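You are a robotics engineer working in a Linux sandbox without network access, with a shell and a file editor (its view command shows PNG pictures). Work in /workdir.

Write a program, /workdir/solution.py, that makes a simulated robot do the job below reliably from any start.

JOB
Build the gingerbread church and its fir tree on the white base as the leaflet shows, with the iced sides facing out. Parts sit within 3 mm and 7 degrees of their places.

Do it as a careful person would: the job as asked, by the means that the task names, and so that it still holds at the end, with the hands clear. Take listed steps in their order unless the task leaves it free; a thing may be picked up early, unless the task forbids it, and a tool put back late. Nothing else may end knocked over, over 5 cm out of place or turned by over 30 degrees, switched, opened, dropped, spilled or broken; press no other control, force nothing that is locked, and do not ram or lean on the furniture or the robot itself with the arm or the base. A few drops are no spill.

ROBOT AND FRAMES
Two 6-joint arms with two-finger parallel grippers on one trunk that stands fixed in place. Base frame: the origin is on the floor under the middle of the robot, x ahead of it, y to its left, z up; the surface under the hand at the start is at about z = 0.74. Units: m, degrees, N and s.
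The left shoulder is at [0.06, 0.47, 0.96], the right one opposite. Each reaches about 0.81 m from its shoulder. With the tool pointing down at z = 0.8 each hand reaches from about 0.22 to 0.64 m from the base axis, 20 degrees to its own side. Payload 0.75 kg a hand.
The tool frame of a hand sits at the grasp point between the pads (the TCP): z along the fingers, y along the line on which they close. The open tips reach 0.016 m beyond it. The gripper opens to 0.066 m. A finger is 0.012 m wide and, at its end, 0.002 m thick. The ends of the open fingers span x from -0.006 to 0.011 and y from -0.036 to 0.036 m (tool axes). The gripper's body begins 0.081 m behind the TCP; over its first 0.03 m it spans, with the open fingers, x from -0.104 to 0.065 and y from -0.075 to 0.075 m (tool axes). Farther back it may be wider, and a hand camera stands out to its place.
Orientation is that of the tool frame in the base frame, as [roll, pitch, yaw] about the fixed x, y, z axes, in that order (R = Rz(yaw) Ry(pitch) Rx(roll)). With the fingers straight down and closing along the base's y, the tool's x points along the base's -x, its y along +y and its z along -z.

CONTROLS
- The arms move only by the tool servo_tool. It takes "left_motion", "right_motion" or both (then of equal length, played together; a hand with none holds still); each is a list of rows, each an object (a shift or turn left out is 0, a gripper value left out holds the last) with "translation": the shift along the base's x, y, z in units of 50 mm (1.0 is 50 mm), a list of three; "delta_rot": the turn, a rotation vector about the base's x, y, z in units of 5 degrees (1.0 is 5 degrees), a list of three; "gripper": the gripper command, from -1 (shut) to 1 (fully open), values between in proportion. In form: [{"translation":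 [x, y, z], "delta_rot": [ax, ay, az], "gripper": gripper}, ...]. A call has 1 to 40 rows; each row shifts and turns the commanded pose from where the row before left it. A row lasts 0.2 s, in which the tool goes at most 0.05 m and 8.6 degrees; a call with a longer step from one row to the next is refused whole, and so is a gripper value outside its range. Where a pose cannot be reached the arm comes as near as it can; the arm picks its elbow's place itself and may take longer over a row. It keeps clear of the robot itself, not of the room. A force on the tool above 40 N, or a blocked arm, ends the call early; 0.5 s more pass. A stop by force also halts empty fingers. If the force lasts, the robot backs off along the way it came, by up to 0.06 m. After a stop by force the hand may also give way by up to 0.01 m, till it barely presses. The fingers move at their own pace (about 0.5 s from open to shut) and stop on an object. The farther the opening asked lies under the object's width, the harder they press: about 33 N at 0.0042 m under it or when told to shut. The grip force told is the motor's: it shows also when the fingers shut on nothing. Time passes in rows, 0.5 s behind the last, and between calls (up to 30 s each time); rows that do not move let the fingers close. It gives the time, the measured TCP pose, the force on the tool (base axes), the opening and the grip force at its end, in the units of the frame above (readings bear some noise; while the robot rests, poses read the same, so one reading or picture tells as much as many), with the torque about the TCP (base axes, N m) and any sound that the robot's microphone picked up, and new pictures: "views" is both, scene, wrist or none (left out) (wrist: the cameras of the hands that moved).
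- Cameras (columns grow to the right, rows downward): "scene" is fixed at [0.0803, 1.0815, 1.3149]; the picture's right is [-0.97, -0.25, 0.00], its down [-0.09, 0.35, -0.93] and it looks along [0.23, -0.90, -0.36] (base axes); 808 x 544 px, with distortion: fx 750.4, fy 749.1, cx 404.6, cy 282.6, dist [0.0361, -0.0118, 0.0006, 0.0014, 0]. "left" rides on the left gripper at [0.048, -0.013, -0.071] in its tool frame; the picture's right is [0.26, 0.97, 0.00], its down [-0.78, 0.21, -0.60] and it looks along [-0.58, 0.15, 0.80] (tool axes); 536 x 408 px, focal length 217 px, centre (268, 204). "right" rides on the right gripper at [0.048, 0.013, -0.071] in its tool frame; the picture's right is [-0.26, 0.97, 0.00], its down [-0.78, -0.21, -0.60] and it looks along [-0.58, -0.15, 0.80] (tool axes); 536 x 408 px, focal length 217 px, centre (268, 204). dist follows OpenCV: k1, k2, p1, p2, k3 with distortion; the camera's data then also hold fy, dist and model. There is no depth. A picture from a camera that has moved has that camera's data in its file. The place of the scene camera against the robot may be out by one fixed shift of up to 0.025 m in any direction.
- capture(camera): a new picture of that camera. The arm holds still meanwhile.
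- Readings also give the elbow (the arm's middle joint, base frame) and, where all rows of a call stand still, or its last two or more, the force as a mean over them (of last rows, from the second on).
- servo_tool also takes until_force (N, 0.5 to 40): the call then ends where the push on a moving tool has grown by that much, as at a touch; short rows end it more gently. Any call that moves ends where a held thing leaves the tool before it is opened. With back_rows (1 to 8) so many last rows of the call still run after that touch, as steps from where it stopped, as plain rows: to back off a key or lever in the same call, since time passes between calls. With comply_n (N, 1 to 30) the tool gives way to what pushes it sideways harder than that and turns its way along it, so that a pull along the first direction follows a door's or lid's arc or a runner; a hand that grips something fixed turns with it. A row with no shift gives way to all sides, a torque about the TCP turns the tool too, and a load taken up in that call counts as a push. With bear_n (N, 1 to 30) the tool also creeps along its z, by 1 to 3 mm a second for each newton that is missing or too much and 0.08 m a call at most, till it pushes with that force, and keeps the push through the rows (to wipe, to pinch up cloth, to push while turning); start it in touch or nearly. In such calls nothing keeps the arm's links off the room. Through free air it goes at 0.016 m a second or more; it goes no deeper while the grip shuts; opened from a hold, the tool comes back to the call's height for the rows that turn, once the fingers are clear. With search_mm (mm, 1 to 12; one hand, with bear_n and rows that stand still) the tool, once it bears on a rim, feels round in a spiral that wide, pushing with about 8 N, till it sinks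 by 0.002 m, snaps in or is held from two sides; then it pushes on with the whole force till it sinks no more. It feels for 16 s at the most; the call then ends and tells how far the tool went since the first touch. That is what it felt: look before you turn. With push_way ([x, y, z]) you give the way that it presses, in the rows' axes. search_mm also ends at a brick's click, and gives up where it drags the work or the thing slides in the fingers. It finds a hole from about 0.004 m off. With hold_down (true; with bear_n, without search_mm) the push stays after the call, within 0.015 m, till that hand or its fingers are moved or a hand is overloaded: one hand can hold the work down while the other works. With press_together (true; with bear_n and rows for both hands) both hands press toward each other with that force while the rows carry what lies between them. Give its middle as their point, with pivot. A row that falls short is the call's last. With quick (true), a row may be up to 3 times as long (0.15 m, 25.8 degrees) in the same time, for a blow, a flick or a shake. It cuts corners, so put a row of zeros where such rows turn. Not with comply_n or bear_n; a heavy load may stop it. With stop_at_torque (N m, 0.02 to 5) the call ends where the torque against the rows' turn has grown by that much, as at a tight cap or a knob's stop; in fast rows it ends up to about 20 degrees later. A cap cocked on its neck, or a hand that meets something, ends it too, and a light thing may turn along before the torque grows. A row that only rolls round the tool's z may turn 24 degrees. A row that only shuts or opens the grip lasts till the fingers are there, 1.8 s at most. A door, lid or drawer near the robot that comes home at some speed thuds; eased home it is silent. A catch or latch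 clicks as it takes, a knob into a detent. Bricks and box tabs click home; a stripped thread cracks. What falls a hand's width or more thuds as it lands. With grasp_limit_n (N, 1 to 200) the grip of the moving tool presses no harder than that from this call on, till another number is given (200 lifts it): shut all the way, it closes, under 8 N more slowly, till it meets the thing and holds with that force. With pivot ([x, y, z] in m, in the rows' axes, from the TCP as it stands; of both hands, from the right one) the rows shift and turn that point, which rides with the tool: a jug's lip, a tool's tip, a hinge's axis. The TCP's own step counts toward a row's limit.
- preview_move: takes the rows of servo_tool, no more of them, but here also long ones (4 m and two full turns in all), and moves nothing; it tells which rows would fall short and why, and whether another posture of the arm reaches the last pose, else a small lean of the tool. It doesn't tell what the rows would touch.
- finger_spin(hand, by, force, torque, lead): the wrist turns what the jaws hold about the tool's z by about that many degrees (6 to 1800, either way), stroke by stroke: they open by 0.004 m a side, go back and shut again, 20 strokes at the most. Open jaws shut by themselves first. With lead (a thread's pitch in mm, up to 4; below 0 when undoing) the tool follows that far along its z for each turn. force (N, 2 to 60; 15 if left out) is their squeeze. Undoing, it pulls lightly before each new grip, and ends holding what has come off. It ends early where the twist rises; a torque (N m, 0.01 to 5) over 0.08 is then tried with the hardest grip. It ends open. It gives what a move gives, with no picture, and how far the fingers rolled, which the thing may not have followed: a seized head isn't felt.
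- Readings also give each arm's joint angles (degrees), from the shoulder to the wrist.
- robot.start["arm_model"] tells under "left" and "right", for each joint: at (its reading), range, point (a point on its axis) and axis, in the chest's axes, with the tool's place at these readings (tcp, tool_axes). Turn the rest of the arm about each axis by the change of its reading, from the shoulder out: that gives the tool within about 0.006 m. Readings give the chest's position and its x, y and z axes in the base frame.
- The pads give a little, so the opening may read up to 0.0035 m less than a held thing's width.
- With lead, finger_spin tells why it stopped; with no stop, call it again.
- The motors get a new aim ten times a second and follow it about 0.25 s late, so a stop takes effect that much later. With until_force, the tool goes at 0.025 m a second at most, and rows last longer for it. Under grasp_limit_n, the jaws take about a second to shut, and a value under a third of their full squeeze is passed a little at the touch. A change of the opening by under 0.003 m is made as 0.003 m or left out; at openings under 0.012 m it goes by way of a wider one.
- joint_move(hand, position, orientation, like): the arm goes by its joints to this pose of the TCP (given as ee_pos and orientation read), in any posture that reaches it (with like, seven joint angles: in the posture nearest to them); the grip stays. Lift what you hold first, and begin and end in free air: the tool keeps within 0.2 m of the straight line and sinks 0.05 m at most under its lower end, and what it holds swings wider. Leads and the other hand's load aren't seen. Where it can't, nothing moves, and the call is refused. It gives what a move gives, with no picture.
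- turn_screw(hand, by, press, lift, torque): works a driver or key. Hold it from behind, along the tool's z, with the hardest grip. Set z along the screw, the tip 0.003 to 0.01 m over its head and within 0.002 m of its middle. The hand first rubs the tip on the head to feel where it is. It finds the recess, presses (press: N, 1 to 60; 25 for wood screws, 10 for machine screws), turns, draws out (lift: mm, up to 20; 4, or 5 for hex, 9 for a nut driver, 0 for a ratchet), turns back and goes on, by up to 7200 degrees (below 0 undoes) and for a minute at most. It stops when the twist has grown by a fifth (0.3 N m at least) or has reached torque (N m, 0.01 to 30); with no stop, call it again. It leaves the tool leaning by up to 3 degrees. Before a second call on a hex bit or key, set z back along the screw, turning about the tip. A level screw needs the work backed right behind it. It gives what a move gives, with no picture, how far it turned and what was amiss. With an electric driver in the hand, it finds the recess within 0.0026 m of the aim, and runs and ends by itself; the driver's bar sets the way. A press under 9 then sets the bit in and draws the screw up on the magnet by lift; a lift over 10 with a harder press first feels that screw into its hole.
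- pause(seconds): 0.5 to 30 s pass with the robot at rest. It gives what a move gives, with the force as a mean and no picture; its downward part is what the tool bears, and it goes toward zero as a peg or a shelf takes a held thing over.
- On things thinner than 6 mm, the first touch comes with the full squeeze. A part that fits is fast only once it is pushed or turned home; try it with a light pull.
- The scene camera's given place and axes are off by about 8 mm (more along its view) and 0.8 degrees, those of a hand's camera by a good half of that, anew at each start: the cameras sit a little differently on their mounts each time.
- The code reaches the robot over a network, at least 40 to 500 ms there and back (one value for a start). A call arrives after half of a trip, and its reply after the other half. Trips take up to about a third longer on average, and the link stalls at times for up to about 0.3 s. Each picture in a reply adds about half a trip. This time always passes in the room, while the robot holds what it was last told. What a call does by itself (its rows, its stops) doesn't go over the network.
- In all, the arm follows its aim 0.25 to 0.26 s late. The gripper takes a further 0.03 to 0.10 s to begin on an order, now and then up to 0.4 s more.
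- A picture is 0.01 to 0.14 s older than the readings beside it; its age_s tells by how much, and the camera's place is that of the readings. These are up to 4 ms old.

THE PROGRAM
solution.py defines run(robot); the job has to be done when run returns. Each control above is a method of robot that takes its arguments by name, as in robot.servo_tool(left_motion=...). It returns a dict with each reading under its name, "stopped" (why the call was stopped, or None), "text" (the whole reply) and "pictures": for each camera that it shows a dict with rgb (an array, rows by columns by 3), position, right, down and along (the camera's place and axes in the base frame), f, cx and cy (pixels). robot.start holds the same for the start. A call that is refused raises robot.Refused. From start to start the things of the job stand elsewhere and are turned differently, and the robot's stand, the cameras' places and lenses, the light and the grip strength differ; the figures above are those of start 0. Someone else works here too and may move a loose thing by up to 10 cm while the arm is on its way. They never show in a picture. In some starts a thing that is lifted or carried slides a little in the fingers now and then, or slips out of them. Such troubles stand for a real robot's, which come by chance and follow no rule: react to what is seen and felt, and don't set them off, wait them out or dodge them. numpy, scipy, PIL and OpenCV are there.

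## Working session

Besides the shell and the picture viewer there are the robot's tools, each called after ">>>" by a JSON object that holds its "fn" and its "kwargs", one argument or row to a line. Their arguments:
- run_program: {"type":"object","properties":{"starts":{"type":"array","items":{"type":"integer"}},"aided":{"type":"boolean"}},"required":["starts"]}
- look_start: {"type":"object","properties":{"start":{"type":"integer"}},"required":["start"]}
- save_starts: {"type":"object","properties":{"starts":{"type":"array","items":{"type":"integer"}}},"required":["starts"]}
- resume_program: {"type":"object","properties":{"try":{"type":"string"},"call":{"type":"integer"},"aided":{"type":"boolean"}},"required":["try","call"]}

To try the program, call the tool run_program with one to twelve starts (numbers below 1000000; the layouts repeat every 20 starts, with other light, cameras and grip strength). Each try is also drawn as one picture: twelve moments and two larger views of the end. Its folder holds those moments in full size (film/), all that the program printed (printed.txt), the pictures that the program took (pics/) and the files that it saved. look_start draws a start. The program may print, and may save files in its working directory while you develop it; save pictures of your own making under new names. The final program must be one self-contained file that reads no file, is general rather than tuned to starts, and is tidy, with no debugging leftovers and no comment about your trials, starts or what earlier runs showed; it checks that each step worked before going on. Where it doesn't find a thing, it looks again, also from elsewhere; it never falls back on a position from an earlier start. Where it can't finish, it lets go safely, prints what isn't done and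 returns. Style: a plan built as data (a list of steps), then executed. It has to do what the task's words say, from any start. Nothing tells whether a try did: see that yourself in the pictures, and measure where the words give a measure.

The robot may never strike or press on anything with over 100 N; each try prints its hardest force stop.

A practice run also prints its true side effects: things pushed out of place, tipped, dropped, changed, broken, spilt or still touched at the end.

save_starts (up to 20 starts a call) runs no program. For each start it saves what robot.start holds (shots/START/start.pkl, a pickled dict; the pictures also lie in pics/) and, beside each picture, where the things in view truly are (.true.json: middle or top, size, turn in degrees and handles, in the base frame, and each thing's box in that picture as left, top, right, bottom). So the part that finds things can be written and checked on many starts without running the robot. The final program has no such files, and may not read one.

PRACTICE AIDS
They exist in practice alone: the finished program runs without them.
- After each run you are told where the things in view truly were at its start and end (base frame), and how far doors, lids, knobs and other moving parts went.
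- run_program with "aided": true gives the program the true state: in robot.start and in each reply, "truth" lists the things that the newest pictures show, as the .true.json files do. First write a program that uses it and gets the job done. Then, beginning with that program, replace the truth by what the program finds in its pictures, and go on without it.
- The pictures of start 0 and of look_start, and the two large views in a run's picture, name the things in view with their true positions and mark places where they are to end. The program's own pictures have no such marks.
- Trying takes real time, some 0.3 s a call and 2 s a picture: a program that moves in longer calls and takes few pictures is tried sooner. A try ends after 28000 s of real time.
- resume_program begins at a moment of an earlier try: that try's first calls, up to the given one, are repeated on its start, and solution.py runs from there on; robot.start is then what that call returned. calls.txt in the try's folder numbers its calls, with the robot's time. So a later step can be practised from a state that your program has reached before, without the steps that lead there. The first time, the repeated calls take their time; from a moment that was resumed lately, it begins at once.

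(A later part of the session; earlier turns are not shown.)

```bash
cd /workdir && cat dev/build.py dev/s.sh dev/stub.py dev/ed.py && cat src/i_plan.py
```

```text
import glob,sys,re
DOC='''"""Builds the gingerbread church and its fir tree with two soft arms.

The hand cameras are fitted to a drawn model of the kit; one Kalman filter turns those fits into the poses of
all parts and into corrections of both arms. PLAN, at the end, lists the steps; each is planned, carried out
and checked by sight, and tried again after a mishap.
"""
'''
out=DOC
for f in sorted(glob.glob('/workdir/src/*.py')):
    s=''.join(l for l in open(f) if not l.rstrip().endswith('# DEV')).strip('\n')
    out+=('\n' if out==DOC else '\n\n')+s+'\n'
open(sys.argv[1] if len(sys.argv)>1 else '/workdir/solution.py','w').write(out)
compile(out,'x','exec')
print(len(out.splitlines()),'lines; long:',[(i+1,len(l)) for i,l in enumerate(out.splitlines()) if len(l)>120], re.findall(r'note\(|HOOK|\.said|DEV',out))
for d in /workdir/runs/$1_*; do echo $d; grep -E "PLACED|TROUBLE|STOP|Error|transfer.*->|EVENT" $d/out.txt | cut -c1-170; tail -2 $d/out.txt; done
import sys; sys.path.insert(0,'/workdir/dev')
from harness import go
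def run(robot): go(robot)
def sub(f,*pairs):
    f='/workdir/'+f; s=open(f).read()
    for a,b in zip(pairs[::2],pairs[1::2]):
        assert s.count(a)==1,(f,a,s.count(a)); s=s.replace(a,b)
    open(f,'w').write(s)
def cut(f,a,b,new):
    f='/workdir/'+f; s=open(f).read(); assert s.count(a)==1,(f,a,s.count(a)); i=s.index(a); j=len(s) if b is None else s.index(b,i+1)
    open(f,'w').write(s[:i]+new+s[j:])
from h_arm import *  # DEV

# ---------------------------------------------------------------- finding free ways and good grips

ROOM = 22.0  # kept around everything on the way
STAND_OFF = 40.0  # from here the open hand goes straight to its grip
LIFT = 28.0  # a part is drawn straight up this far
TALLEST = 130.0  # a part that is not yet found may reach this high anywhere
ROBOT_FRONT = 182.0
ROBOT_STAND = at(ROBOT_FRONT - 200, 0, 632), (200, 1000, 200)


def box_balls(shape, frame):
    """Small balls along the edges of a shape's boxes."""
    points = []
    for middle, half in shape.boxes:
        grid = np.array(list(product(*[np.linspace(-1, 1, int(h / 9) + 2) if h > 5 else [0.0] for h in half])))
        points.append(middle + grid[np.abs(grid).max(1) == 1] * (half - 3))
    points = apply(frame, np.vstack(points))
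    return np.c_[points, np.full(len(points), 4.5)]


def loaded_balls(arm, opening=None):
    """Balls for a hand and what it holds."""
    load = [box_balls(arm.held.shape, arm.held.local)] if arm.held else []
    return np.vstack([hand_balls(opening or arm.opening), *load])


def arm_balls(arm, q, balls):
    """Middles and radii of the given balls of the hand and of balls along the forearm."""
    tool, points, _ = chain(arm.hand, q + arm.errors(q))
    forearm = points[:, 2:3] + np.linspace(0, 1, 7)[:, None] * (points[:, 3:4] - points[:, 2:3])
    return np.concatenate([apply(tool, balls[:, :3]), forearm], 1), np.r_[balls[:, 3], np.full(7, 38.0)]


class Obstacles:
    """The things and the robot's stand as boxes, a slope for the leaflet behind them, and the other arm."""

    def __init__(self, arm, without=(), other_at=None):
        self.arm, other = arm, arm.other
        self.boxes = [(thing.pose @ pose(middle), half) for thing in arm.world.things
                      if thing is not arm.held and thing not in without for middle, half in thing.shape.boxes]
        mat = arm.world.things[0].pose
        back = max([450] + [frame[0, 3] + np.abs(frame[0, :3]) @ half for frame, half in self.boxes[1:]])
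        self.boxes.append((mat @ pose((back + 30, 0, 0), ry(-50 * DEG)) @ pose((200, 0, -100)), (200, 1000, 100)))
        self.boxes.append(ROBOT_STAND)
        if arm.world.missing:
            self.boxes.append((mat, (1000, 1000, TALLEST)))
        q = other.q[None] if other_at is None else other.joints_for(np.array(other_at))
        middles, radii = arm_balls(other, q, hand_balls(other.opening))
        self.other = np.vstack(middles), np.tile(radii, len(q))

    def from_other(self, q, balls):
        """For each set of joint angles, how far the arm is from the other one (up to 40 mm)."""
        (middles, radii), (others, sizes) = arm_balls(self.arm, q, balls), self.other
        least = np.full(len(q), 40.0)
        near = (others.max(0) + 120 > middles.min(1)) & (others.min(0) - 120 < middles.max(1))
        for k in np.nonzero(near.all(1))[0]:
            least[k] = min(least[k], (cdist(middles[k], others) - radii[:, None] - sizes).min() - 10)
        return least

    def gaps(self, q, balls):
        """For each set of joint angles, how far the arm is from the nearest obstacle (up to 40 mm)."""
        middles, radii = arm_balls(self.arm, q, balls)
        least = self.from_other(q, balls)
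        low, high = (middles - radii[:, None]).min(1) - 40, (middles + radii[:, None]).max(1) + 40
        for frame, half in self.boxes:
            reach = np.abs(frame[:3, :3]) @ half
            near = ((frame[:3, 3] + reach > low) & (frame[:3, 3] - reach < high)).all(1)
            if near.any():
                out = np.abs(apply(inv(frame), middles[near])) - half
                apart = np.linalg.norm(np.maximum(out, 0), axis=-1) + np.minimum(out.max(-1), 0)
                least[near] = np.minimum(least[near], (apart - radii).min(1))
        return least

    def hidden(self, eyes, points):
        """For each place of a camera, the share of the points that it cannot see."""
        rays = eyes[:, None] - points
        rays /= np.linalg.norm(rays, axis=-1, keepdims=True)
        samples = (points + np.arange(10, 140, 7)[:, None, None, None] * rays).reshape(-1, 3)
        blocked = KDTree(self.other[0]).query(samples, distance_upper_bound=12)[0] < 12
        for frame, half in self.boxes:
            if norm(frame[:3, 3] - points.mean(0)) < 170 and max(half) < 200:
                blocked |= (np.abs(apply(inv(frame), samples)) < half).all(1)
        return blocked.reshape(-1, *rays.shape[:2]).any(0).mean(1)


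def route(arm, goal, opening=None):
    """A path of joint angles to the goal that keeps the arm and its load clear of everything."""
    balls, obstacles, chance = loaded_balls(arm, opening), Obstacles(arm), np.random.default_rng(0)
    end_gaps = obstacles.gaps(np.array([arm.wanted, goal]), balls) - 1.5
    rise_and_fold = np.array([[0, -1, 0, 0, 1, 0], [0, -1, 1.6, 0, -0.6, 0]]) * DEG
    paths = [[arm.wanted, goal]]
    for size in np.linspace(3, 45, 500):
        shares = np.abs(chance.normal(0, 0.12, (2, 1))) * [[1], [-1]] + [[0], [1]]
        vias = arm.wanted + shares * (goal - arm.wanted) + chance.uniform(0, size, (2, 2)) @ rise_and_fold
        vias = np.clip(vias + chance.normal(0, 0.12 * size * DEG, (2, 6)), LOWEST + 4 * DEG, HIGHEST - 4 * DEG)
        paths.append([arm.wanted, *vias, goal])
    best = (-np.inf, None)
    for path in paths:
        for shift, turn in ((60, 30), (12, 6)):
            q = between(path, shift, turn)
            tips = chain(arm.hand, np.vstack([arm.wanted, goal, q]))[0][:, :3, 3]
            needed = np.minimum(ROOM, (end_gaps + 0.25 * cdist(tips[2:], tips[:2])).min(1))
            spare = (obstacles.gaps(q, balls) - needed).min()
            if spare <= best[0]:
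                break
        else:
            best = (spare, path[1:])
            if spare >= 0:
                break
    if best[0] < -8:
        raise Trouble(f"there is no free way for the {arm.hand} arm")
    return best[1]


def make_room(arm, q):
    """Parks the other arm if it is empty and in the way of these joint angles."""
    if not arm.other.held and Obstacles(arm).from_other(q, hand_balls(WIDEST)).min() < (40 if arm.held else 25):
        park(arm.other)


def travel(arm, tool, opening=None, look=None):
    """Goes to a pose by a free way."""
    goal = arm.joints_for(tool)
    make_room(arm, between([arm.wanted, goal], 40, 20))
    arm.move(route(arm, goal, opening), opening, look)


def parking(arm):
    return pose(shoulder(arm.hand) + (190, 0, 80), DOWN)


def park(arm):
    if norm(gap(parking(arm), arm.pose)[:3]) > 40:
        arm.move(route(arm, arm.joints_for(parking(arm))))


def backed(tool, by=STAND_OFF):
    return tool @ pose((0, 0, -by))


def viewpoint(arm, points, towards, distance, other_at=None):
    """A free tool pose whose camera sees the points, as nearly as it can from one of the given directions."""
    lens, middle, towards = arm.view.lens, points.mean(0), np.array(towards, float)
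    ray = lens.rays((lens.width / 2, 0.25 * lens.height))
    onto_ray = orthonormal([(1, 0, 0), np.cross(ray, (1, 0, 0)) / norm(ray), ray / norm(ray)]).T
    turns = rz(np.arange(0, 360, 20) * DEG)
    axes = (turns[:, None] @ ry(np.pi + np.arange(5, 96, 13) * DEG)).reshape(-1, 1, 3, 3)
    cameras = np.vstack([pose(middle - axes[..., 2] * (distance + farther), axes @ turns @ onto_ray)
                         for farther in (0, 35, 75, 125, 190)])
    q = arm.joints_for(cameras @ inv(arm.camera.local))
    effort = np.where(leeway(q) > 5, 0.3 * np.abs(q - arm.q).max(-1) + 0.3 * cameras[..., 2, 1], np.inf)
    rolls = np.arange(len(q)), effort.argmin(1)
    cameras, q, costs = np.r_[[arm.camera.pose], cameras[rolls]], np.r_[[arm.q], q[rolls]], np.r_[-0.25, effort[rolls]]
    u, v = np.clip(lens.project(apply(inv(arm.camera.pose), points)), 0, (lens.width - 1, lens.height - 1)).astype(int).T
    costs[0] += 6 * np.mean(~shrunk(hand_mask(lens, arm.camera.local, arm.opening) == 0, 22)[v, u])
    sights = cameras[:, :3, 3] - middle
    costs += 2 * np.sqrt(2 * cdist(sights, towards, "cosine").min(1)) + np.abs(np.linalg.norm(sights, axis=1) - distance) / 70
    some = np.argsort(costs)[:min(200, np.isfinite(costs).sum())]
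    obstacles = Obstacles(arm, [arm.other.held], other_at)
    some = some[obstacles.gaps(q[some], hand_balls(WIDEST)) > 28]
    if not len(some):
        return None
    return arm.tool_at(q[some[np.argmin(costs[some] + 4 * obstacles.hidden(cameras[some, :3, 3], points))]])


# tool: its pose in the part's frame; bite: how far under the width the fingers are told to close
Grip = namedtuple("Grip", "tool width opening bite flat cost")


def grips_at(spots, yaws, tilts, width, opening, bite, flat=True):
    """Grips on spots (x, y, z, cost) of a part, closing along its y turned by a yaw, leaning sideways."""
    return [Grip(pose(spot[:3], rz(yaw * DEG) @ ry(tilt * DEG) @ DOWN) @ pose(-PAD), width, opening, bite, flat,
                 spot[3] + (tilt / 45) ** 2) for spot, yaw, tilt in product(spots, yaws, tilts)]


def plate_grips(*spots, tilts=range(-80, 81, 10), bite=3.0):
    spots = {(x * sign, 0, z, cost) for x, z, cost in spots for sign in (-1, 1)}
    return grips_at(sorted(spots), (0, 180), tilts, 8.0, 26.0, bite)


def low_grips(*spots, bite=3.0):
    """Grips on a plate from below and from the sides, which leave its top free."""
    grips = plate_grips(*[(x, z, 0) for x, z in spots], tilts=range(90, 271, 18), bite=bite)
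    return [grip._replace(cost=1) for grip in grips if apply(grip.tool, PAD)[0] * grip.tool[0, 2] < 10]


def edge_grips(x, z, across, width, bite=4.5):
    """Grips from edge to edge of a plate that lies on its face, closing at an angle to its height."""
    turns = [ry((across + half) * DEG) @ rx(side * DEG) for half, side in product((0, 180), (-90, 90))]
    level = grips_at([(0, 0, 3.5, 0), (0, 0, 5, 1.5)], [0], range(-45, 46, 15), width, min(width + 16, WIDEST), bite)
    return [grip._replace(tool=pose((x, 0, z), turn) @ grip.tool, flat=False) for turn, grip in product(turns, level)]


FALLEN_GRIPS = {
    GABLE: low_grips((0, 16), (30, 28)) + edge_grips(0, 3.5, 90, 56, 6),
    LONG_WALL: low_grips((0, 16), (42, 26)) + edge_grips(-49, 41, 0, 58, 6) + edge_grips(49, 41, 0, 58, 6),
    NARROW_WALL: low_grips((0, 18), (0, 50)) + edge_grips(0, 30, 90, 42) + edge_grips(0, 90, 90, 42),
    WIDE_WALL: low_grips((0, 18), (10, 50)) + edge_grips(0, 30, 90, 54) + edge_grips(0, 90, 90, 54),
    TREE_FOOT: low_grips((0, 10)) + edge_grips(0, 3.5, 90, 30),
    SPIRE_FOOT: low_grips((0, 10)) + edge_grips(0, 9, 90, 50),
    TREE_TOP: low_grips((13, 8), bite=1.35) + edge_grips(0, 22, 90, 47, 2.5),
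    SPIRE_TOP: low_grips((13, 9)) + edge_grips(0, 2, 90, 50),
}
GRIPS = {
    GABLE: plate_grips((0, 78, 0), (20, 68, 0.6)),
    LONG_WALL: plate_grips((0, 52, 0), (10, 55, 0.5), (25, 55, 1.2), (44, 55, 2.5)),
    NARROW_WALL: plate_grips((0, 108, 0), (10, 116, 0.5), (8, 88, 0.4)),
    WIDE_WALL: plate_grips((0, 108, 0), (0, 117, 0.2), (7, 118, 0.4), (15, 116, 0.7), (14, 88, 0.7)),
    TREE_FOOT: plate_grips((0, 26, 0), (12, 40, 0.8)),
    SPIRE_FOOT: plate_grips((0, 23, 0), (10.5, 44, 0.8)),
    TREE_TOP: plate_grips((0, 55, 0), (0, 34, 0.5), bite=1.35),
    SPIRE_TOP: plate_grips((0, 64, 0), (0, 40, 0.5)),
    ROOF: grips_at([(0, 0, 17.5, 0)], range(0, 360, 15), range(-50, 51, 10), 20.0, 44.0, 3.0, flat=False),
    STICK: grips_at([(x, 0, 3, abs(x) / 30) for x in (-20, 0, 20)], (0, 180), range(-50, 51, 10), 10.2, 28.0, 1.7),
    LID: grips_at([(0, 0, 12, 0)], (90, 270), range(-60, 61, 10), 58.0, WIDEST, 4.0),
}


def strain(arm, part, tools, openings):
    """How ill each row of tool poses suits the arm: infinite if out of reach or not free."""
    q, obstacles = arm.joints_for(tools), Obstacles(arm, [part], other_at=[parking(arm.other)])
    spare, costs = leeway(q).min(1), np.full(len(q), np.inf)
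    smooth = np.abs(np.diff(q, axis=1)).max((1, 2)) < 70 * DEG
    for opening in set(openings):
        fit = (spare > 0) & smooth & np.equal(openings, opening)
        if fit.any():
            gaps = obstacles.gaps(q[fit].reshape(-1, 6), hand_balls(opening)).reshape(fit.sum(), -1).min(1)
            costs[fit] = np.where(gaps > 0.5, 3 * np.exp(-spare[fit] / 8) + 3 * np.exp(-np.abs(gaps) / 4), np.inf)
    return costs


def mistrust(arm, grips):
    """A cost for each grip that is like those with which the arm has failed."""
    return np.array([sum(1.5 * np.exp(-(norm(rotvec(grip.tool[:3, :3].T @ bad.tool[:3, :3])) / 0.4) ** 2)
                         for bad in arm.failed) for grip in grips])


def slackened(grip):
    """The opening that lets go of a part."""
    return min(WIDEST, grip.width + 10)


def taking_costs(arm, part, places, grips):
    """The costs of taking the part, in a row for each place and a column for each grip."""
    tools = (np.array(places)[:, None] @ np.array([grip.tool for grip in grips])).reshape(-1, 4, 4)
    tools = np.stack([backed(tools), tools, shifted(tools, UP * LIFT)], 1)
    return strain(arm, part, tools, [grip.opening for grip in grips] * len(places)).reshape(len(places), len(grips))


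def placing_costs(arm, part, ways, grips):
    """For each grip, the cost of the best of the ways into the place, and which that is."""
    tools = ways[:, None] @ np.array([grip.tool for grip in grips])[:, None]
    tools = np.concatenate([tools, backed(tools[:, :, -1:], 30)], 2)
    costs = np.array([strain(arm, part, some, [slackened(grip) for grip in grips]) for some in tools])
    return costs.min(0) + [grip.cost for grip in grips] + mistrust(arm, grips), costs.argmin(0)


def lies(shape):
    """The poses in which a shape rests on a level surface without a stand."""
    if not shape.stand:
        return [np.eye(4)]
    turns = (0,) if shape is STICK else (-90, 90) if shape.sided else (-90,)
    return [pose(UP * shape.size[1] / 2, rx(turn * DEG)) @ pose(-shape.middle) for turn in turns]


def free_places(part, lie=np.eye(4), most=300):
    """Poses on the mat, among the other things, at which the part would touch nothing."""
    mat, *others = part.world.things
    taken = np.vstack([box_balls(thing.shape, thing.pose)[:, :2] for thing in others if thing is not part])
    tries = np.random.default_rng(0).uniform([*taken.min(0), 0], [*taken.max(0), 360], (6000, 3))
    places = mat.pose @ [at(x, y, 0, yaw) for x, y, yaw in tries[Delaunay(taken).find_simplex(tries[:, :2]) >= 0]] @ lie
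    outlines = apply(places, box_balls(part.shape, np.eye(4))[:, :3])[..., :2]
    room = np.minimum(KDTree(taken).query(outlines)[0], outlines[..., 0] - ROBOT_FRONT).min(1)
    return places[room > ROOM][:most]


def resting_places(part):
    if not part.stand:
        return free_places(part)
    return part.stand.pose @ [at(0, 0, part.shape.raised, yaw) for yaw in (0, 180)]


# An arm with the grips that it could use and what each would cost.
Choice = namedtuple("Choice", "arm grips costs")
# One arm takes the part and either goes one of the ways with it or leaves it to a taker, in the air or at rest.
Transfer = namedtuple("Transfer", "cost part arm grip way meeting taker second in_air", defaults=[None] * 8)
RELAY_COST, DETOUR_COST = 2.5, 8.0


def hands_apart(first, second):
    """Whether two hands can hold a part at once with these grips."""
    if norm(apply(first.tool, PAD) - apply(second.tool, PAD)) < 14 or first.tool[:3, 2] @ second.tool[:3, 2] > 0.6:
        return False
    balls = [hand_balls(grip.opening) for grip in (first, second)]
    middles = [apply(grip.tool, own[:, :3]) for grip, own in zip((first, second), balls)]
    return (cdist(*middles) - 1.15 * (balls[0][:, 3:] + balls[1][:, 3])).min() > 5


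def meeting_in_air(part, arm, first, taker, second):
    """The cost and the pose at which one hand best passes the part to the other."""
    a, b = first.tool[:3, 2], second.tool[:3, :3] @ rx(DEG) @ UP
    side, up = (b - a) * SIDE[arm.hand] / norm(b - a), -(a + b) / norm(a + b)
    yaw, roll, pitch = np.array(list(product(range(-40, 41, 20), range(-30, 31, 15), range(-60, 1, 20)))).T * DEG
    turns = rz(yaw) @ ry(pitch) @ rx(roll) @ np.array([np.cross(side, up), side, up])
    height = arm.world.things[0].pose[2, 3] + 235 + 0.5 * max(0, part.shape.size[2] - 80)
    places = np.vstack([pose((x, y, height), turns) for x, y in product((220, 300), (-70, 0, 70))])
    places = places @ pose(-apply(second.tool, PAD))
    holds = (arm, first), (taker, second)
    q = [hand.joints_for(np.stack([places @ grip.tool, backed(places @ grip.tool)], 1)) for hand, grip in holds]
    costs = sum(3 * np.exp(-leeway(own).min(1) / 12) for own in q) + 0.3 * (1 - places[:, 2, 2])
    some = np.argsort(costs)[:8]
    costs = costs[some] + sum(taking_costs(hand, part, places[some], [grip])[:, 0] for hand, grip in holds)
    return costs.min(), places[some[costs.argmin()]]


def relay_in_air(part, giver, taker):
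    """The best way to pass a part from hand to hand."""
    best, costs, tried = Transfer(np.inf), RELAY_COST + giver.costs[:, None] + taker.costs, 0
    for i, j in zip(*np.unravel_index(np.argsort(costs, None), costs.shape)):
        first, second = giver.grips[i], taker.grips[j]
        if costs[i, j] >= best.cost or tried > 12:
            break
        if hands_apart(first, second):
            tried += 1
            cost, meeting = meeting_in_air(part, giver.arm, first, taker.arm, second)
            if costs[i, j] + cost < best.cost:
                best = Transfer(costs[i, j] + cost, part, giver.arm, first, None, meeting, taker.arm, second, True)
    return best


def relay_at_rest(part, giver, taker):
    """The best way to put a part down and take it anew."""
    places, costs, grips = resting_places(part), RELAY_COST, []
    for choice in (giver, taker):
        some = np.argsort(choice.costs)[:3000 // len(places)]
        table = choice.costs[some] + taking_costs(choice.arm, part, places, [choice.grips[k] for k in some])
        costs = costs + table.min(1)
        grips.append([choice.grips[k] for k in some[table.argmin(1)]])
    k = costs.argmin()
    return Transfer(costs[k], part, giver.arm, grips[0][k], None, places[k], taker.arm, grips[1][k], False)


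def go_between(arm, shape, taker):
    """The grips with which an arm could hold a plate for the taker, who can place it."""
    grips, order = GRIPS[shape] + FALLEN_GRIPS[shape], np.argsort(taker.costs)[:40]
    costs = [next((taker.costs[k] for k in order if hands_apart(grip, taker.grips[k])), np.inf) for grip in grips]
    return Choice(arm, grips, DETOUR_COST + np.add(costs, [grip.cost + 4 * (not grip.flat) for grip in grips]))


def present_grip(arm):
    return arm.grip._replace(tool=inv(arm.held.local))


def best_transfer(arms, parts, ways):
    """The cheapest way to bring one of the parts to its place, directly or by changes of grip."""
    options, givers, shape = [Transfer(np.inf)], [], parts[0].shape

    def best():
        return min(options, key=lambda option: option.cost)

    def add_relays(takers):
        for taker, (part, giver) in product(takers, sorted(givers, key=lambda entry: entry[1].costs.min())):
            by_hand = taker.arm is not giver.arm and shape in FALLEN_GRIPS
            for relay in [relay_in_air] * by_hand + [relay_at_rest]:
                if RELAY_COST + giver.costs.min() + taker.costs.min() + 0.5 < best().cost:
                    options.append(relay(part, giver, taker))

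    holding = [(arm.held, arm) for arm in arms if arm.held]
    for part, arm in holding or product(parts, arms):
        if holding:
            grips, taking = [present_grip(arm)], np.zeros(1)
        else:
            grips = GRIPS[shape] + (FALLEN_GRIPS.get(shape, []) if part.pose[2, 2] < 0.8 else [])
            taking = taking_costs(arm, part, [part.pose], grips)[0] + mistrust(arm, grips)
        placing, way = placing_costs(arm, part, ways, grips)
        k = np.argmin(taking + placing)
        options.append(Transfer(taking[k] + placing[k], part, arm, grips[k], way[k]))
        givers.append((part, Choice(arm, grips, taking + [0.4 * min(grip.cost, 4) for grip in grips])))
    placers = [Choice(arm, GRIPS[shape], placing_costs(arm, parts[0], ways, GRIPS[shape])[0]) for arm in arms]
    add_relays(placers)
    if best().cost > RELAY_COST + DETOUR_COST and shape in FALLEN_GRIPS:
        add_relays([go_between(placer.arm.other, shape, placer) for placer in placers])
    if best().cost == np.inf:
        raise Lost(parts[0], "cannot be brought to its place by either arm")
    return best()
```

```bash
cd /workdir && cat src/j_find.py
```

```text
from i_plan import *  # DEV

# ---------------------------------------------------------------- finding the things
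# Pictures are laid over each other as a map of what is unexplained; each patch is then tried for what it is.

SURE = 0.55  # the share of its edges by which a thing counts as found
CELL = 2.5
GROUND = np.dstack(np.meshgrid(np.arange(150, 800, CELL), np.arange(-800, 800, CELL)))
LEVEL, ASKEW = spread((6, 6, 0.2), (0.2, 0.2, 10)), spread(6, 10)  # doubts about a pose, in the room's axes

Shot = namedtuple("Shot", "arm q view")
Guess = namedtuple("Guess", "thing place stand doubt")
Sighting = namedtuple("Sighting", "merit share guess camera")


def camera_of(shot):
    return shot.arm.tool_at(shot.q) @ shot.arm.camera.local


def novelty(shot, known):
    """For each pixel: -1 where it shows the mat or the base, 0 for a hand or a known thing, and 1 elsewhere."""
    view, cast = shot.view, np.zeros(2)
    hues = hue(cv2.GaussianBlur(view.rgb.astype(np.float32), (5, 5), 0))

    def shows(colour):
        return np.linalg.norm(hues - cast - hue(np.array(colour)), axis=2) < 0.18

    for _ in range(3):
        cast = np.median(np.vstack([cast, hues[shows(TEAL) & ~view.hidden] - hue(np.array(TEAL))]), 0)
    owner = Drawing(view.lens, camera_of(shot), bodies(known), 1).owner
    on_base = np.isin(owner, [k for k, thing in enumerate(known) if thing.shape is BASE])
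    return np.where(shows(TEAL) | shows(WHITE) & on_base, -1, (owner <= 0) | on_base) * ~view.hidden


def cover_map(shots, known):
    """The novelty of the ground as seen from above, a little over the mat."""
    votes = np.zeros(GROUND.shape, np.float32)
    points = np.dstack([GROUND, np.full(GROUND.shape[:2], known[0].pose[2, 3] + TAB)])
    for shot in shots:
        near, image = apply(inv(camera_of(shot)), points), novelty(shot, known).astype(np.float32)
        pixels = shot.view.lens.project(near).astype(np.float32)
        laid = cv2.remap(np.dstack([image, abs(image)]), pixels, None, cv2.INTER_LINEAR)
        votes += laid * (300 / np.linalg.norm(near, axis=2, keepdims=True)) ** 4
    return votes[..., 0] / (votes[..., 1] + 0.02)


def footprint(shape, place, origin, size):
    """The cells of a map with this origin and size that the lower part of a shape covers."""
    cells = np.zeros(size, np.uint8)
    corners = apply(place, shape.boxes[:, :1] + shape.boxes[:, 1:] * list(product((-1, 1), repeat=3)))
    for box in corners[corners[..., 2].min(1) < corners[..., 2].min() + 20]:
        cv2.fillConvexPoly(cells, cv2.convexHull(np.rint((box[:, :2] - origin) / CELL).astype(np.int32)), 1)
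    return cells


def likeness(cover, shape):
    """For each cell, how well the shape's footprint fits there (up to 2), and at which yaw."""
    half, yaws, scores = int(norm(shape.size) / 2 / CELL) + 10, np.arange(0, 180, 6), []
    for yaw in yaws:
        inside = np.max([footprint(own, at(0, 0, 0, yaw), -half * CELL, (2 * half + 1,) * 2)
                         for own in (shape, shape.stand) if own], 0)
        around = cv2.dilate(inside, np.ones((9, 9), np.uint8)) - inside
        kernel = inside / inside.sum() - around / around.sum()
        scores.append(cv2.filter2D(cover, -1, kernel, borderType=cv2.BORDER_CONSTANT))
    return np.max(scores, 0), yaws[np.argmax(scores, 0)]


def set_out(guess, scale=1.0):
    """Enters a thing, with its stand, as found on the mat."""
    thing, world = guess.thing, guess.thing.world
    lowest, mat = thing, world.things[0]
    thing.put(mat, guess.place, spread(0.05, 0.05))
    if guess.stand:
        if thing.stand:
            world.things.remove(thing.stand)
        local = inv(mat.pose) @ guess.place @ at(0, 0, -thing.shape.raised)
        lowest = thing.stand = world.add(guess.stand, mat, local, spread(0.05, 0.05))
        thing.put(lowest, guess.place, spread((0.4, 0.3, 0.1), (0.7, 0.1, 0.5)))
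    lowest.unsettle(guess.doubt * scale, lowest.level())
    world.things.append(thing)
    world.missing.remove(thing)


def sighting(guess, shots, known, play):
    """Tries a guess on the pictures that would show most of it, with this play in the cameras' poses."""
    trial, shape = World(), guess.thing.shape
    for thing in known:
        if thing.shape in (MAT, BASE) or norm(gap(thing.pose, guess.place)[:2]) < 140:
            trial.add(thing.shape, None, thing.pose, spread(0.2, 0.02))
    count = len(trial.things)
    trial.missing.append(Thing(trial, shape, None, guess.place, spread(1, 1)))
    set_out(guess._replace(thing=trial.missing[0]))

    def shown(shot):
        owner = Drawing(shot.view.lens.scaled(0.25), camera_of(shot), bodies(trial.things), 1).owner
        return (owner >= count) & (cv2.resize(shot.view.hidden.astype(np.uint8), owner.shape[::-1]) == 0)

    found, due, camera = 0.0, 40.0, None
    for shot in sorted(shots, key=lambda shot: -shown(shot).sum())[:3]:
        if shown(shot).sum() > 20:
            camera = Frame(trial, None, camera_of(shot), play)
            view = shot.view.cropped(4 * np.argwhere(shown(shot)), 48)
            trial.fit(view, camera, WIDE if shape is not BASE else WIDER[:2] + WIDER)
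            found += sum(thing.match * thing.edges for thing in trial.things[count:])
            due += sum(thing.edges for thing in trial.things[count:])
    place = trial.things[count].pose @ at(0, 0, shape.raised if guess.stand else 0)
    return Sighting(found - 0.35 * due, found / due, guess._replace(place=place), camera and camera.pose)


def traces(thing, shot):
    """A picture's palette for a lost thing, and the lines of sight (spot on the mat, slant) that show its colour."""
    palette, (mat, *others) = Palette(shot.view, camera_of(shot), thing, 90), thing.world.things
    rays = palette.lens.rays(np.indices(palette.new.shape[::-1]).T) @ palette.camera[:3, :3].T
    rays /= np.minimum(rays[..., 2:], -0.01)
    spots = palette.camera[:3, 3] + rays * (mat.pose[2, 3] - palette.camera[2, 3])
    known = np.array([other.pose[:3, 3] for other in others])
    palette.new &= ((spots > known.min(0) - 100) & (spots < known.max(0) + 100)).all(2)
    return palette, np.dstack([spots, rays])[shrunk(palette.new & palette.plain, 1)]


def tumbled(thing, shots):
    """Yields poses, at any slant, that lay a lost thing over unexplained patches of its colours; the best first."""
    chance, middle, floor = np.random.default_rng(0), thing.shape.middle, thing.world.things[0].pose[2, 3]
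    corners = box_balls(thing.shape, pose(-middle))[::3, :3]
    palettes, lines = zip(*sorted((traces(thing, shot) for shot in shots), key=lambda clue: -len(clue[1]))[:5])
    if not len(lines[0]):
        return
    spots, rays = np.split(chance.choice(np.vstack(lines), 6000), 2, 1)
    turns = Rotation.from_quat(chance.normal(size=(6000, 4))).as_matrix()
    turns[::2] = rz(chance.uniform(0, 2 * np.pi, 3000)) @ chance.choice(lies(thing.shape), 3000)[:, :3, :3]
    heights = chance.exponential(12, 6000) - (turns[:, 2] @ corners.T).min(1)
    broods = pose(spots + rays * heights[:, None], turns)[:, None]
    for size in np.geomspace(1, 0.08, 12):
        places = np.vstack(broods)
        scores = sum(palette.worth(places @ pose(-middle)) for palette in palettes)
        scores = np.where(apply(places, corners)[..., 2].min(1) > floor - 4, scores, -1).reshape(len(broods), -1)
        places = broods[np.arange(len(broods)), scores.argmax(1)][np.argsort(-scores.max(1))[:int(20 + 80 * size)]]
        steps = size * spread(12, 20) * chance.normal(size=(36, 6)) * (chance.random((36, 6)) < 0.6)
        broods = places[:, None] @ [*twist(steps), *pose(rotation=[np.eye(3), rx(np.pi), ry(np.pi), rz(np.pi)])]
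    while len(places):
        yield places[0] @ pose(-middle)
        apart = np.linalg.norm(places[:, :3, 2:] - places[0, :3, 2:], axis=1)
        places = places[(apart > (0.3, 12)).any(1)]


def best_sighting(guesses, *evidence):
    """The best of the guesses, after trying it also turned about and, if it has strayed, turned over."""
    seen = max((sighting(guess, *evidence) for guess in guesses), key=lambda option: option.merit)
    guess, middle = seen.guess, seen.guess.thing.shape.middle
    turns = [rz(np.pi)] + [rx(np.pi), ry(np.pi)] * (guess.doubt is ASKEW)
    others = [sighting(guess._replace(place=place), *evidence) for place in guess.place @ pose(middle, turns) @ pose(-middle)]
    note("seen", guess.thing.name, guess.place[:3, 3], guess.place[2, :3], *[(int(s.merit), s.share) for s in (seen, *others)])  # DEV
    return max(seen, *others, key=lambda option: option.merit)


def sightings(sought, shots, play):
    """Yields what best explains each place worth a look, the likeliest first; sought may shrink meanwhile."""
    world = sought[0].world
    known = [thing for thing in world.things if thing not in sought]
    for thing in [thing for thing in sought if thing.haunts]:
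        guesses = [Guess(thing, place, None, LEVEL) for place in thing.haunts]
        guesses += [Guess(thing, place, None, ASKEW) for place in islice(tumbled(thing, shots), 3)]
        yield best_sighting(guesses, shots, known, play)
    cover, settled = cover_map(shots, known), np.zeros(GROUND.shape[:2], np.uint8)
    maps = {shape: likeness(cover, shape) for shape in {thing.shape for thing in sought}}
    while sought:
        for thing in set(world.things) - set(known) - set(sought):
            settled |= footprint(thing.shape, thing.pose, GROUND[0, 0], cover.shape)
        wanted = {thing.shape: thing for thing in sought}
        best = np.max([maps[shape][0] for shape in wanted], 0) * (1 - settled)
        if best.max() < 0.55:
            return
        patch = np.linalg.norm(GROUND - GROUND.reshape(-1, 2)[best.argmax()], axis=2) < 20
        settled, guesses = settled | patch, []
        for shape, thing in wanted.items():
            scores, yaws = (layer[patch] for layer in maps[shape])
            place = known[0].pose @ at(*GROUND[patch][scores.argmax()], shape.raised, yaws[scores.argmax()])
            turns = (0, 90) if shape is LID else (0, 180) if shape.sided else (0,)
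            if scores.max() > 0.75 * best.max():
                guesses += [Guess(thing, place @ at(0, 0, 0, turn), shape.stand, LEVEL) for turn in turns]
        yield best_sighting(guesses, shots, known, play)


def glance(arm, spot, toward, distance):
    """Takes a picture of a spot on the mat from a given side, if the arm can."""
    tool = viewpoint(arm, apply(arm.world.things[0].pose, [(*spot, 20)]), [toward], distance, [parking(arm.other)])
    if tool is None:
        return []
    travel(arm, tool, WIDEST, look=True)
    return [Shot(arm, arm.q, arm.view)]


def sight_base(arm, base):
    """Looks for the base with one hand's camera; its known shape tells how far that arm is out."""
    world, side = arm.world, SIDE[arm.hand]
    for spot in (None, (450, 0), (400, 120 * side), (520, 60 * side), (400, 350 * side), (300, 0), (450, -150 * side)):
        unfitted = world.state()
        shots = glance(arm, spot, (-0.3, 0.3 * side, 1), 330) if spot else [Shot(arm, arm.q, arm.view)]
        world.restore(unfitted)
        for seen in islice(sightings([base], shots, spread(10, 4)), 3 * len(shots)):
            if seen.share > 0.7:
                if base in world.missing:
                    set_out(seen.guess._replace(doubt=spread((60, 60, 0.1), (0, 0, 15))))
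                for doubt in (spread(15, 3), spread(4, 1)):
                    world.pin(base, arm.camera, *[inv(seen.camera) @ seen.guess.place] * 2, doubt)
                arm.study()
                return shots
    raise Trouble(f"the {arm.hand} hand's camera does not find the base")


def stations(shots, known):
    """Spots spread evenly over the mat as far as these pictures show it."""
    bare = cv2.erode((cover_map(shots, known) < -0.3).astype(np.uint8), np.ones((7, 7), np.uint8))
    low, high = np.percentile(GROUND[bare > 0], (0.5, 99.5), axis=0)
    xs, ys = (np.linspace(a, b, 2 * int((b - a) / 230) + 3)[1::2] for a, b in zip(low, high))
    return [(x, y) for k, y in enumerate(ys) for x in xs[::(-1) ** k]]


def search(arms, spots):
    """Looks at these spots, from one side after another, until nothing is missing."""
    world, shots = arms[0].world, []
    for x, y, distance in ((-0.45, 0.1, 240), (0.1, 0.6, 220), (-0.9, -0.3, 220)):
        if not (world.missing and spots):
            break
        for spot in spots:
            arm = max(arms, key=lambda arm: SIDE[arm.hand] * spot[1])
            shots += glance(arm, spot, (x, y * SIDE[arm.hand], 1), distance)
        for seen in islice(sightings(world.missing, shots, spread(3, 0.6)), 8 * len(shots)):
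            if seen.share > SURE:
                set_out(seen.guess, 0.35)
        for arm, q, view in shots[-len(spots):]:
            now, arm.q = arm.q, q
            world.explain(view, arm)
            arm.q = now
    return shots


def take_stock(arms, shapes):
    """Finds the base and one part for each of the shapes."""
    world = arms[0].world
    mat = world.add(MAT, None, at(0, 0, 748), spread((0.01, 0.01, 4), 0.02))
    world.missing += [Thing(world, shape, mat, np.eye(4), spread(1, 1)) for shape in (BASE, *shapes)]
    base, shots = world.missing[0], []
    for arm in arms:
        seat = seat_of_camera(arm.hand, arm.view.lens, arm.view.rgb, arm.opening)
        arm.camera.put(arm, arm.pose @ seat, spread(1, 0.4))
        arm.look()
    for arm in arms:
        shots += sight_base(arm, base)
    base.placed = True
    for _ in range(2):
        world.spots = stations(shots, world.things)
        shots += search(arms, world.spots)
```

```bash
cd /workdir && cat src/k_skills.py
```

```text
from j_find import *  # DEV

# ---------------------------------------------------------------- taking, passing on and placing

# shape: what is placed; anchor: the shape that it goes on; place: its pose on that; turns: yaws that do equally well;
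# ways: rows of poses (against the place) that it may come in by; rim: the height at which it would sit if it missed its socket
Step = namedtuple("Step", "shape anchor place turns ways rim")


def check_seen(thing):
    if thing.area > 150 and thing.alike < (0.45 if thing.match > 0.15 else 0.8):
        raise Lost(thing, "is not where it was")


def squeezed(part, arm):
    """The part as it looks in the grip: a little thinner between the fingers."""
    axis, middle = inv(part.local)[:3, 1], part.shape.middle
    thinner = np.eye(3) - (0.02 + 0.0006 * arm.squeeze) * np.outer(axis, axis)
    return Mesh(moved(part.shape.mesh.faces, pose(middle, thinner) @ pose(-middle)))


def shut(arm, part, grip):
    """Closes on the part no harder than it takes, and ties the part to the hand."""
    bite = grip.bite
    for _ in range(5):
        arm.move(opening=grip.width - bite, rest=3)
        note("shut", bite, arm.opening, arm.squeeze)  # DEV
        if arm.squeeze > np.clip(2.5 * grip.bite - 1, 3, 7.5):
            break
        bite *= 1.15
        arm.move(opening=slackened(grip), rest=2)
    else:
        raise Lost(part, "was not between the fingers")
    hold = inv(part.pose) @ arm.pose @ pose(PAD)
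    part.attach(arm)
    part.unsettle(spread((0.3, 1.0, 0.3), (2.0, 0.7, 1.5)), hold)
    square = 0.8 if grip.flat else 50
    arm.world.pin(part, arm, pose(PAD), inv(grip.tool), spread((50, 0.3, 50), (square, 50, square)))
    arm.held, part.mesh = part, squeezed(part, arm)


def grasp(arm, part, grip):
    arm.grip = grip
    travel(arm, backed(part.pose @ grip.tool), grip.opening, look=part)
    check_seen(part)
    arm.move(arm.straight(backed(part.pose @ grip.tool, 30), backed(part.pose @ grip.tool, 1)), look=part, pace=0.4)
    check_seen(part)
    note("grasp", gap(arm.pose, part.pose @ grip.tool))  # DEV
    arm.settle(part.pose @ grip.tool, 1.5)
    shut(arm, part, grip)


def pick(arm, part, grip):
    make_room(arm, arm.joints_for(shifted(part.pose @ grip.tool, [0 * UP, LIFT * UP])))
    grasp(arm, part, grip)
    arm.move(arm.straight(shifted(arm.pose, UP * LIFT)), pace=0.2, look=True)


def let_go(arm, parent=None):
    """Opens the hand and draws it back; the part stays with the parent, or with the other hand."""
    part, arm.held = arm.held, None
    if parent:
        part.attach(parent)
        part.mesh = part.shape.mesh
        part.unsettle(spread(1.5, 2.5), pose(part.shape.boxes[0, 0]))
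    if norm(arm.wanted - arm.q) > 0.1 * DEG:
        arm.move([arm.q], touching=True)
    arm.move(opening=slackened(arm.grip), rest=2)
    arm.move(arm.straight(backed(arm.pose)), pace=0.4, look=parent and part)


def lead(arm, places, **how):
    """Moves the held part straight through these poses."""
    arm.move(arm.straight(*[place @ inv(arm.held.local) for place in places]), **how)


def hover(arm, target):
    """Brings the held part to rest at a pose."""
    for _ in range(4):
        lead(arm, [target], pace=0.08)
        off = gap(arm.held.pose, target)
        note("hover", off[:3], arm.force)  # DEV
        if norm(off[:2]) < 1.6 and abs(off[2]) < 2:
            return


def size_up(part, eyes):
    """Looks at a part with one camera after the other for as long as that shifts it."""
    for eye in (eyes[::-1] * 2)[:4]:
        before = part.local
        eye.look(part)
        if max(misplacement(part, part.parent.pose @ before)) < 2:
            return


def feel_in(arm, home, rim, eyes):
    """Lowers the held part in short presses; where it lands on the rim, lifts it and aims anew."""
    part, chance = arm.held, np.random.default_rng(0)
    firm = 6.5 + 0.9 * arm.grip.bite  # newtons felt plus millimetres of lag that mean it goes no deeper

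    def height():
        return part.pose[2, 3] - home()[2, 3]

    top = rim
    for misses in range(24):
        aside = chance.uniform(-1, 1, 2) * min(0.1 * misses, 1.5)
        hover(arm, shifted(home(), (*aside, top + 3)))
        aim = top - 3.5
        while True:
            lead(arm, [shifted(home(), (*aside, aim))], pace=0.06, touching=True)
            note("peck", misses, aside, untwist(inv(home()) @ part.pose), aim, arm.force, arm.squeeze)  # DEV
            if arm.force[2] + height() - aim > firm or height() - aim > 7 or height() < 0.5:
                break
            aim = min(aim - 1.5, max(height() - (3.5 if height() > rim - 5 else 7), -2.5))
        arm.world.jostle()
        if height() < max(rim - 4, 3.5) or misses % 3 == 1:
            if misses % 6 == 4:
                part.unsettle(play_of(part).near / 2, play_of(part).pivot)
                arm.look()
            size_up(part, eyes)
            note("seen", untwist(inv(home()) @ part.pose))  # DEV
            if height() < 2 + 0.3 * min(misses, 0.8 * rim):
                return
        top = height()
    raise Trouble(f"the {part.name} does not go into its place")


def set_down(arm, place):
    """Puts the held part back on its stand or down on the mat."""
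    part = arm.held
    on_stand = part.stand and norm(gap(place, part.stand.pose)[:2]) < 5
    support, rim = (part.stand, part.stand.shape.size[2]) if on_stand else (arm.world.things[0], 4)
    local = inv(support.pose) @ place
    travel(arm, shifted(place, UP * LIFT) @ inv(part.local), look=True)
    lead(arm, [shifted(support.pose @ local, UP * (rim + 4))], pace=0.3)
    feel_in(arm, lambda: support.pose @ local, rim, [arm])
    let_go(arm, support)


def pass_on(move):
    """Leaves the part to the taker, from hand to hand or by putting it down."""
    if move.in_air:
        travel(move.arm, move.meeting @ inv(move.part.local), look=True)
        grasp(move.taker, move.part, move.second)
        let_go(move.arm)
        park(move.arm)
    else:
        set_down(move.arm, move.meeting)
        pick(move.taker, move.part, move.second)


def misplacement(part, home):
    """How far the middle of a part is from where it belongs, in millimetres and degrees."""
    off = inv(home) @ part.pose
    middle = part.shape.middle
    turn = rotvec(off[:3, :3]) * ([0, 1, 1] if part.shape is STICK else 1)
    return norm(apply(off, middle) - middle), norm(turn) / DEG


def line_up(arm, target):
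    """Holds a part that has no socket still where it is to be let go."""
    for attempt in range(4):
        off = max(misplacement(arm.held, target()))
        note("line", untwist(inv(target()) @ arm.held.pose))  # DEV
        if off < 0.8 + 0.2 * attempt:
            return
        arm.settle(target() @ inv(arm.held.local), 0.8)
        arm.look()


def watch(arm, part, stops):
    """Has the free arm look from the side at a part that the other will lead through these poses."""
    outline = box_balls(part.shape, stops[-2])[:, :3]
    lower = outline[outline[:, 2] < outline[:, 2].min() + 50]
    sides = [stops[-1][:3, :3] @ (0.55 * x, y, 0) + 0.65 * UP for x, y in product((-1, 1), repeat=2)]
    tool = viewpoint(arm, lower[::len(lower) // 14 + 1], sides, 150,
                     [*(stops @ inv(part.local)), backed(stops[-1] @ inv(part.local))])
    if tool is None:
        park(arm)
        return []
    if norm(gap(tool, arm.pose)) > 1:
        travel(arm, tool, WIDEST)
    return [arm]


def place(arm, step, anchor, yaw, way):
    part, turn = arm.held, at(0, 0, 0, yaw)

    def home():
        return anchor.pose @ step.place @ turn

    first, *way = [inv(turn) @ stop @ turn for stop in way]
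    travel(arm, home() @ first @ inv(part.local), look=part)
    eyes = [arm] + watch(arm.other, part, home() @ [first, *way, np.eye(4)])
    lead(arm, home() @ [first, way[0]], pace=0.35)
    size_up(part, eyes)
    check_seen(anchor)
    if way[1:]:
        lead(arm, home() @ way[1:], pace=0.3, look=part)
    note("above", untwist(inv(home()) @ part.pose))  # DEV
    if step.rim:
        feel_in(arm, lambda: home() @ pose(rotation=way[-1][:3, :3]), step.rim, eyes)
    else:
        line_up(arm, lambda: home() @ way[-1])
    let_go(arm, anchor)
    if max(misplacement(part, home())) > 1.5:
        eyes[-1].look(part)
    note("PLACED", part.name, untwist(inv(home()) @ part.pose), misplacement(part, home()))  # DEV
    check_seen(part)
    if not sign_off(part, step, anchor, len(arm.failed)):
        raise Trouble("the {} sits {:.0f} mm and {:.0f} degrees off".format(part.name, *misplacement(part, home())))


def sign_off(part, step, anchor, failures):
    """Counts the step as done if the part sits in its place."""
    for local in step.place @ [at(0, 0, 0, yaw) for yaw in step.turns]:
        shift, angle = misplacement(part, anchor.pose @ local)
        if shift < (3.5 if step.rim else 2.0) + 0.2 * failures and angle < 6:
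            part.attach(anchor)
            if step.rim:
                part.world.pin(part, anchor, step.place, local, spread((0.5, 0.5, 0.2), (0.7, 0.3, 1)))
            part.placed = step
    return part.placed


def ways_of(step, anchor):
    return np.array([anchor.pose @ step.place @ np.array(way + [np.eye(4)] * bool(step.rim)) @ at(0, 0, 0, yaw)
                     for yaw, way in product(step.turns, step.ways)])


def carry_out(step, arms):
    """Fetches a part for the step and places it."""
    things = arms[0].world.things
    anchor = next(thing for thing in things if thing.shape is step.anchor)
    parts = [thing for thing in things if thing.shape is step.shape and not thing.placed]
    parts = [part for part in parts if part.parent is anchor or part.haunts] or parts
    if not any(arm.held for arm in arms) and sign_off(parts[0], step, anchor, 0):
        return
    for _ in range(4):
        move = best_transfer(arms, parts, ways_of(step, anchor))
        note("transfer", move)  # DEV
        if not move.arm.held:
            pick(move.arm, move.part, move.grip)
        if move.meeting is None:
            return place(move.arm, step, anchor, *list(product(step.turns, step.ways))[move.way])
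        pass_on(move)
    raise Trouble(f"no grip suits the {step.shape.name}")


def look_over(arms):
    """Makes sure from both sides that all that was placed is still there."""
    world = arms[0].world
    base = next(thing for thing in world.things if thing.shape is BASE)
    for arm in arms:
        park(arm.other)
        if glance(arm, base.pose[:2, 3], (-0.6, 0.7 * SIDE[arm.hand], 1), 330):
            note("over", *[(t.name, int(t.area), float(t.alike), t.match) for t in world.things if t.placed])  # DEV
            for thing in world.things:
                if thing.placed:
                    check_seen(thing)


# ---------------------------------------------------------------- after a mishap


def withdraw(arm):
    """Gets a hand that is close to something clear: straight up with a part, straight back without."""
    if Obstacles(arm).gaps(arm.q[None], loaded_balls(arm))[0] < 8:
        arm.move(arm.straight(shifted(arm.pose, UP * LIFT) if arm.held else backed(arm.pose)), pace=0.3, look=True)


def get_clear(arms):
    """Settles which hand holds the part, if any, and gets both clear of the work."""
    for arm in arms:
        if arm.grip:
            arm.failed.append(arm.grip)
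            if not arm.held and arm.opening < slackened(arm.grip) - 3:
                arm.move(opening=slackened(arm.grip), rest=2)
    for arm in arms:
        if arm.held and arm.held.parent is not arm:
            if arm.other.held:
                let_go(arm)
            else:
                arm.held.attach(arm)
    for arm in sorted(arms, key=lambda arm: arm.held is not None):
        with suppress(Trouble):
            withdraw(arm)


def find_again(arms, lost, step):
    """Looks for what has gone missing: first around where it was, then everywhere."""
    world, spots = arms[0].world, []
    if lost in world.things and not any(arm.held is lost for arm in arms):
        homes = [t.pose @ step.place for t in world.things if t.shape is step.anchor and lost.shape is step.shape]
        homes += list(resting_places(lost)) if lost.stand else []
        lost.haunts = [lost.pose] + [home for home in homes if norm(gap(home, lost.pose)[:2]) < 60]
        spots = [lost.pose[:2, 3] + (0, aside) for aside in (-45, 45)]
        lost.mesh, lost.placed = lost.shape.mesh, lost.shape is BASE
        world.things.remove(lost)
        world.missing.append(lost)
    for where in (spots, world.spots):
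        search([arm for arm in arms if not arm.held], where)


def put_away(arm):
    """Sets down a part that cannot be placed: on its stand if that is in reach, or else on the mat."""
    part = arm.held
    for places in (resting_places(part), *[free_places(part, lie) for lie in (*lies(part.shape), np.eye(4))]):
        costs = taking_costs(arm, part, places, [present_grip(arm)])[:, 0]
        if costs.min() < np.inf:
            return set_down(arm, places[costs.argmin()])
```

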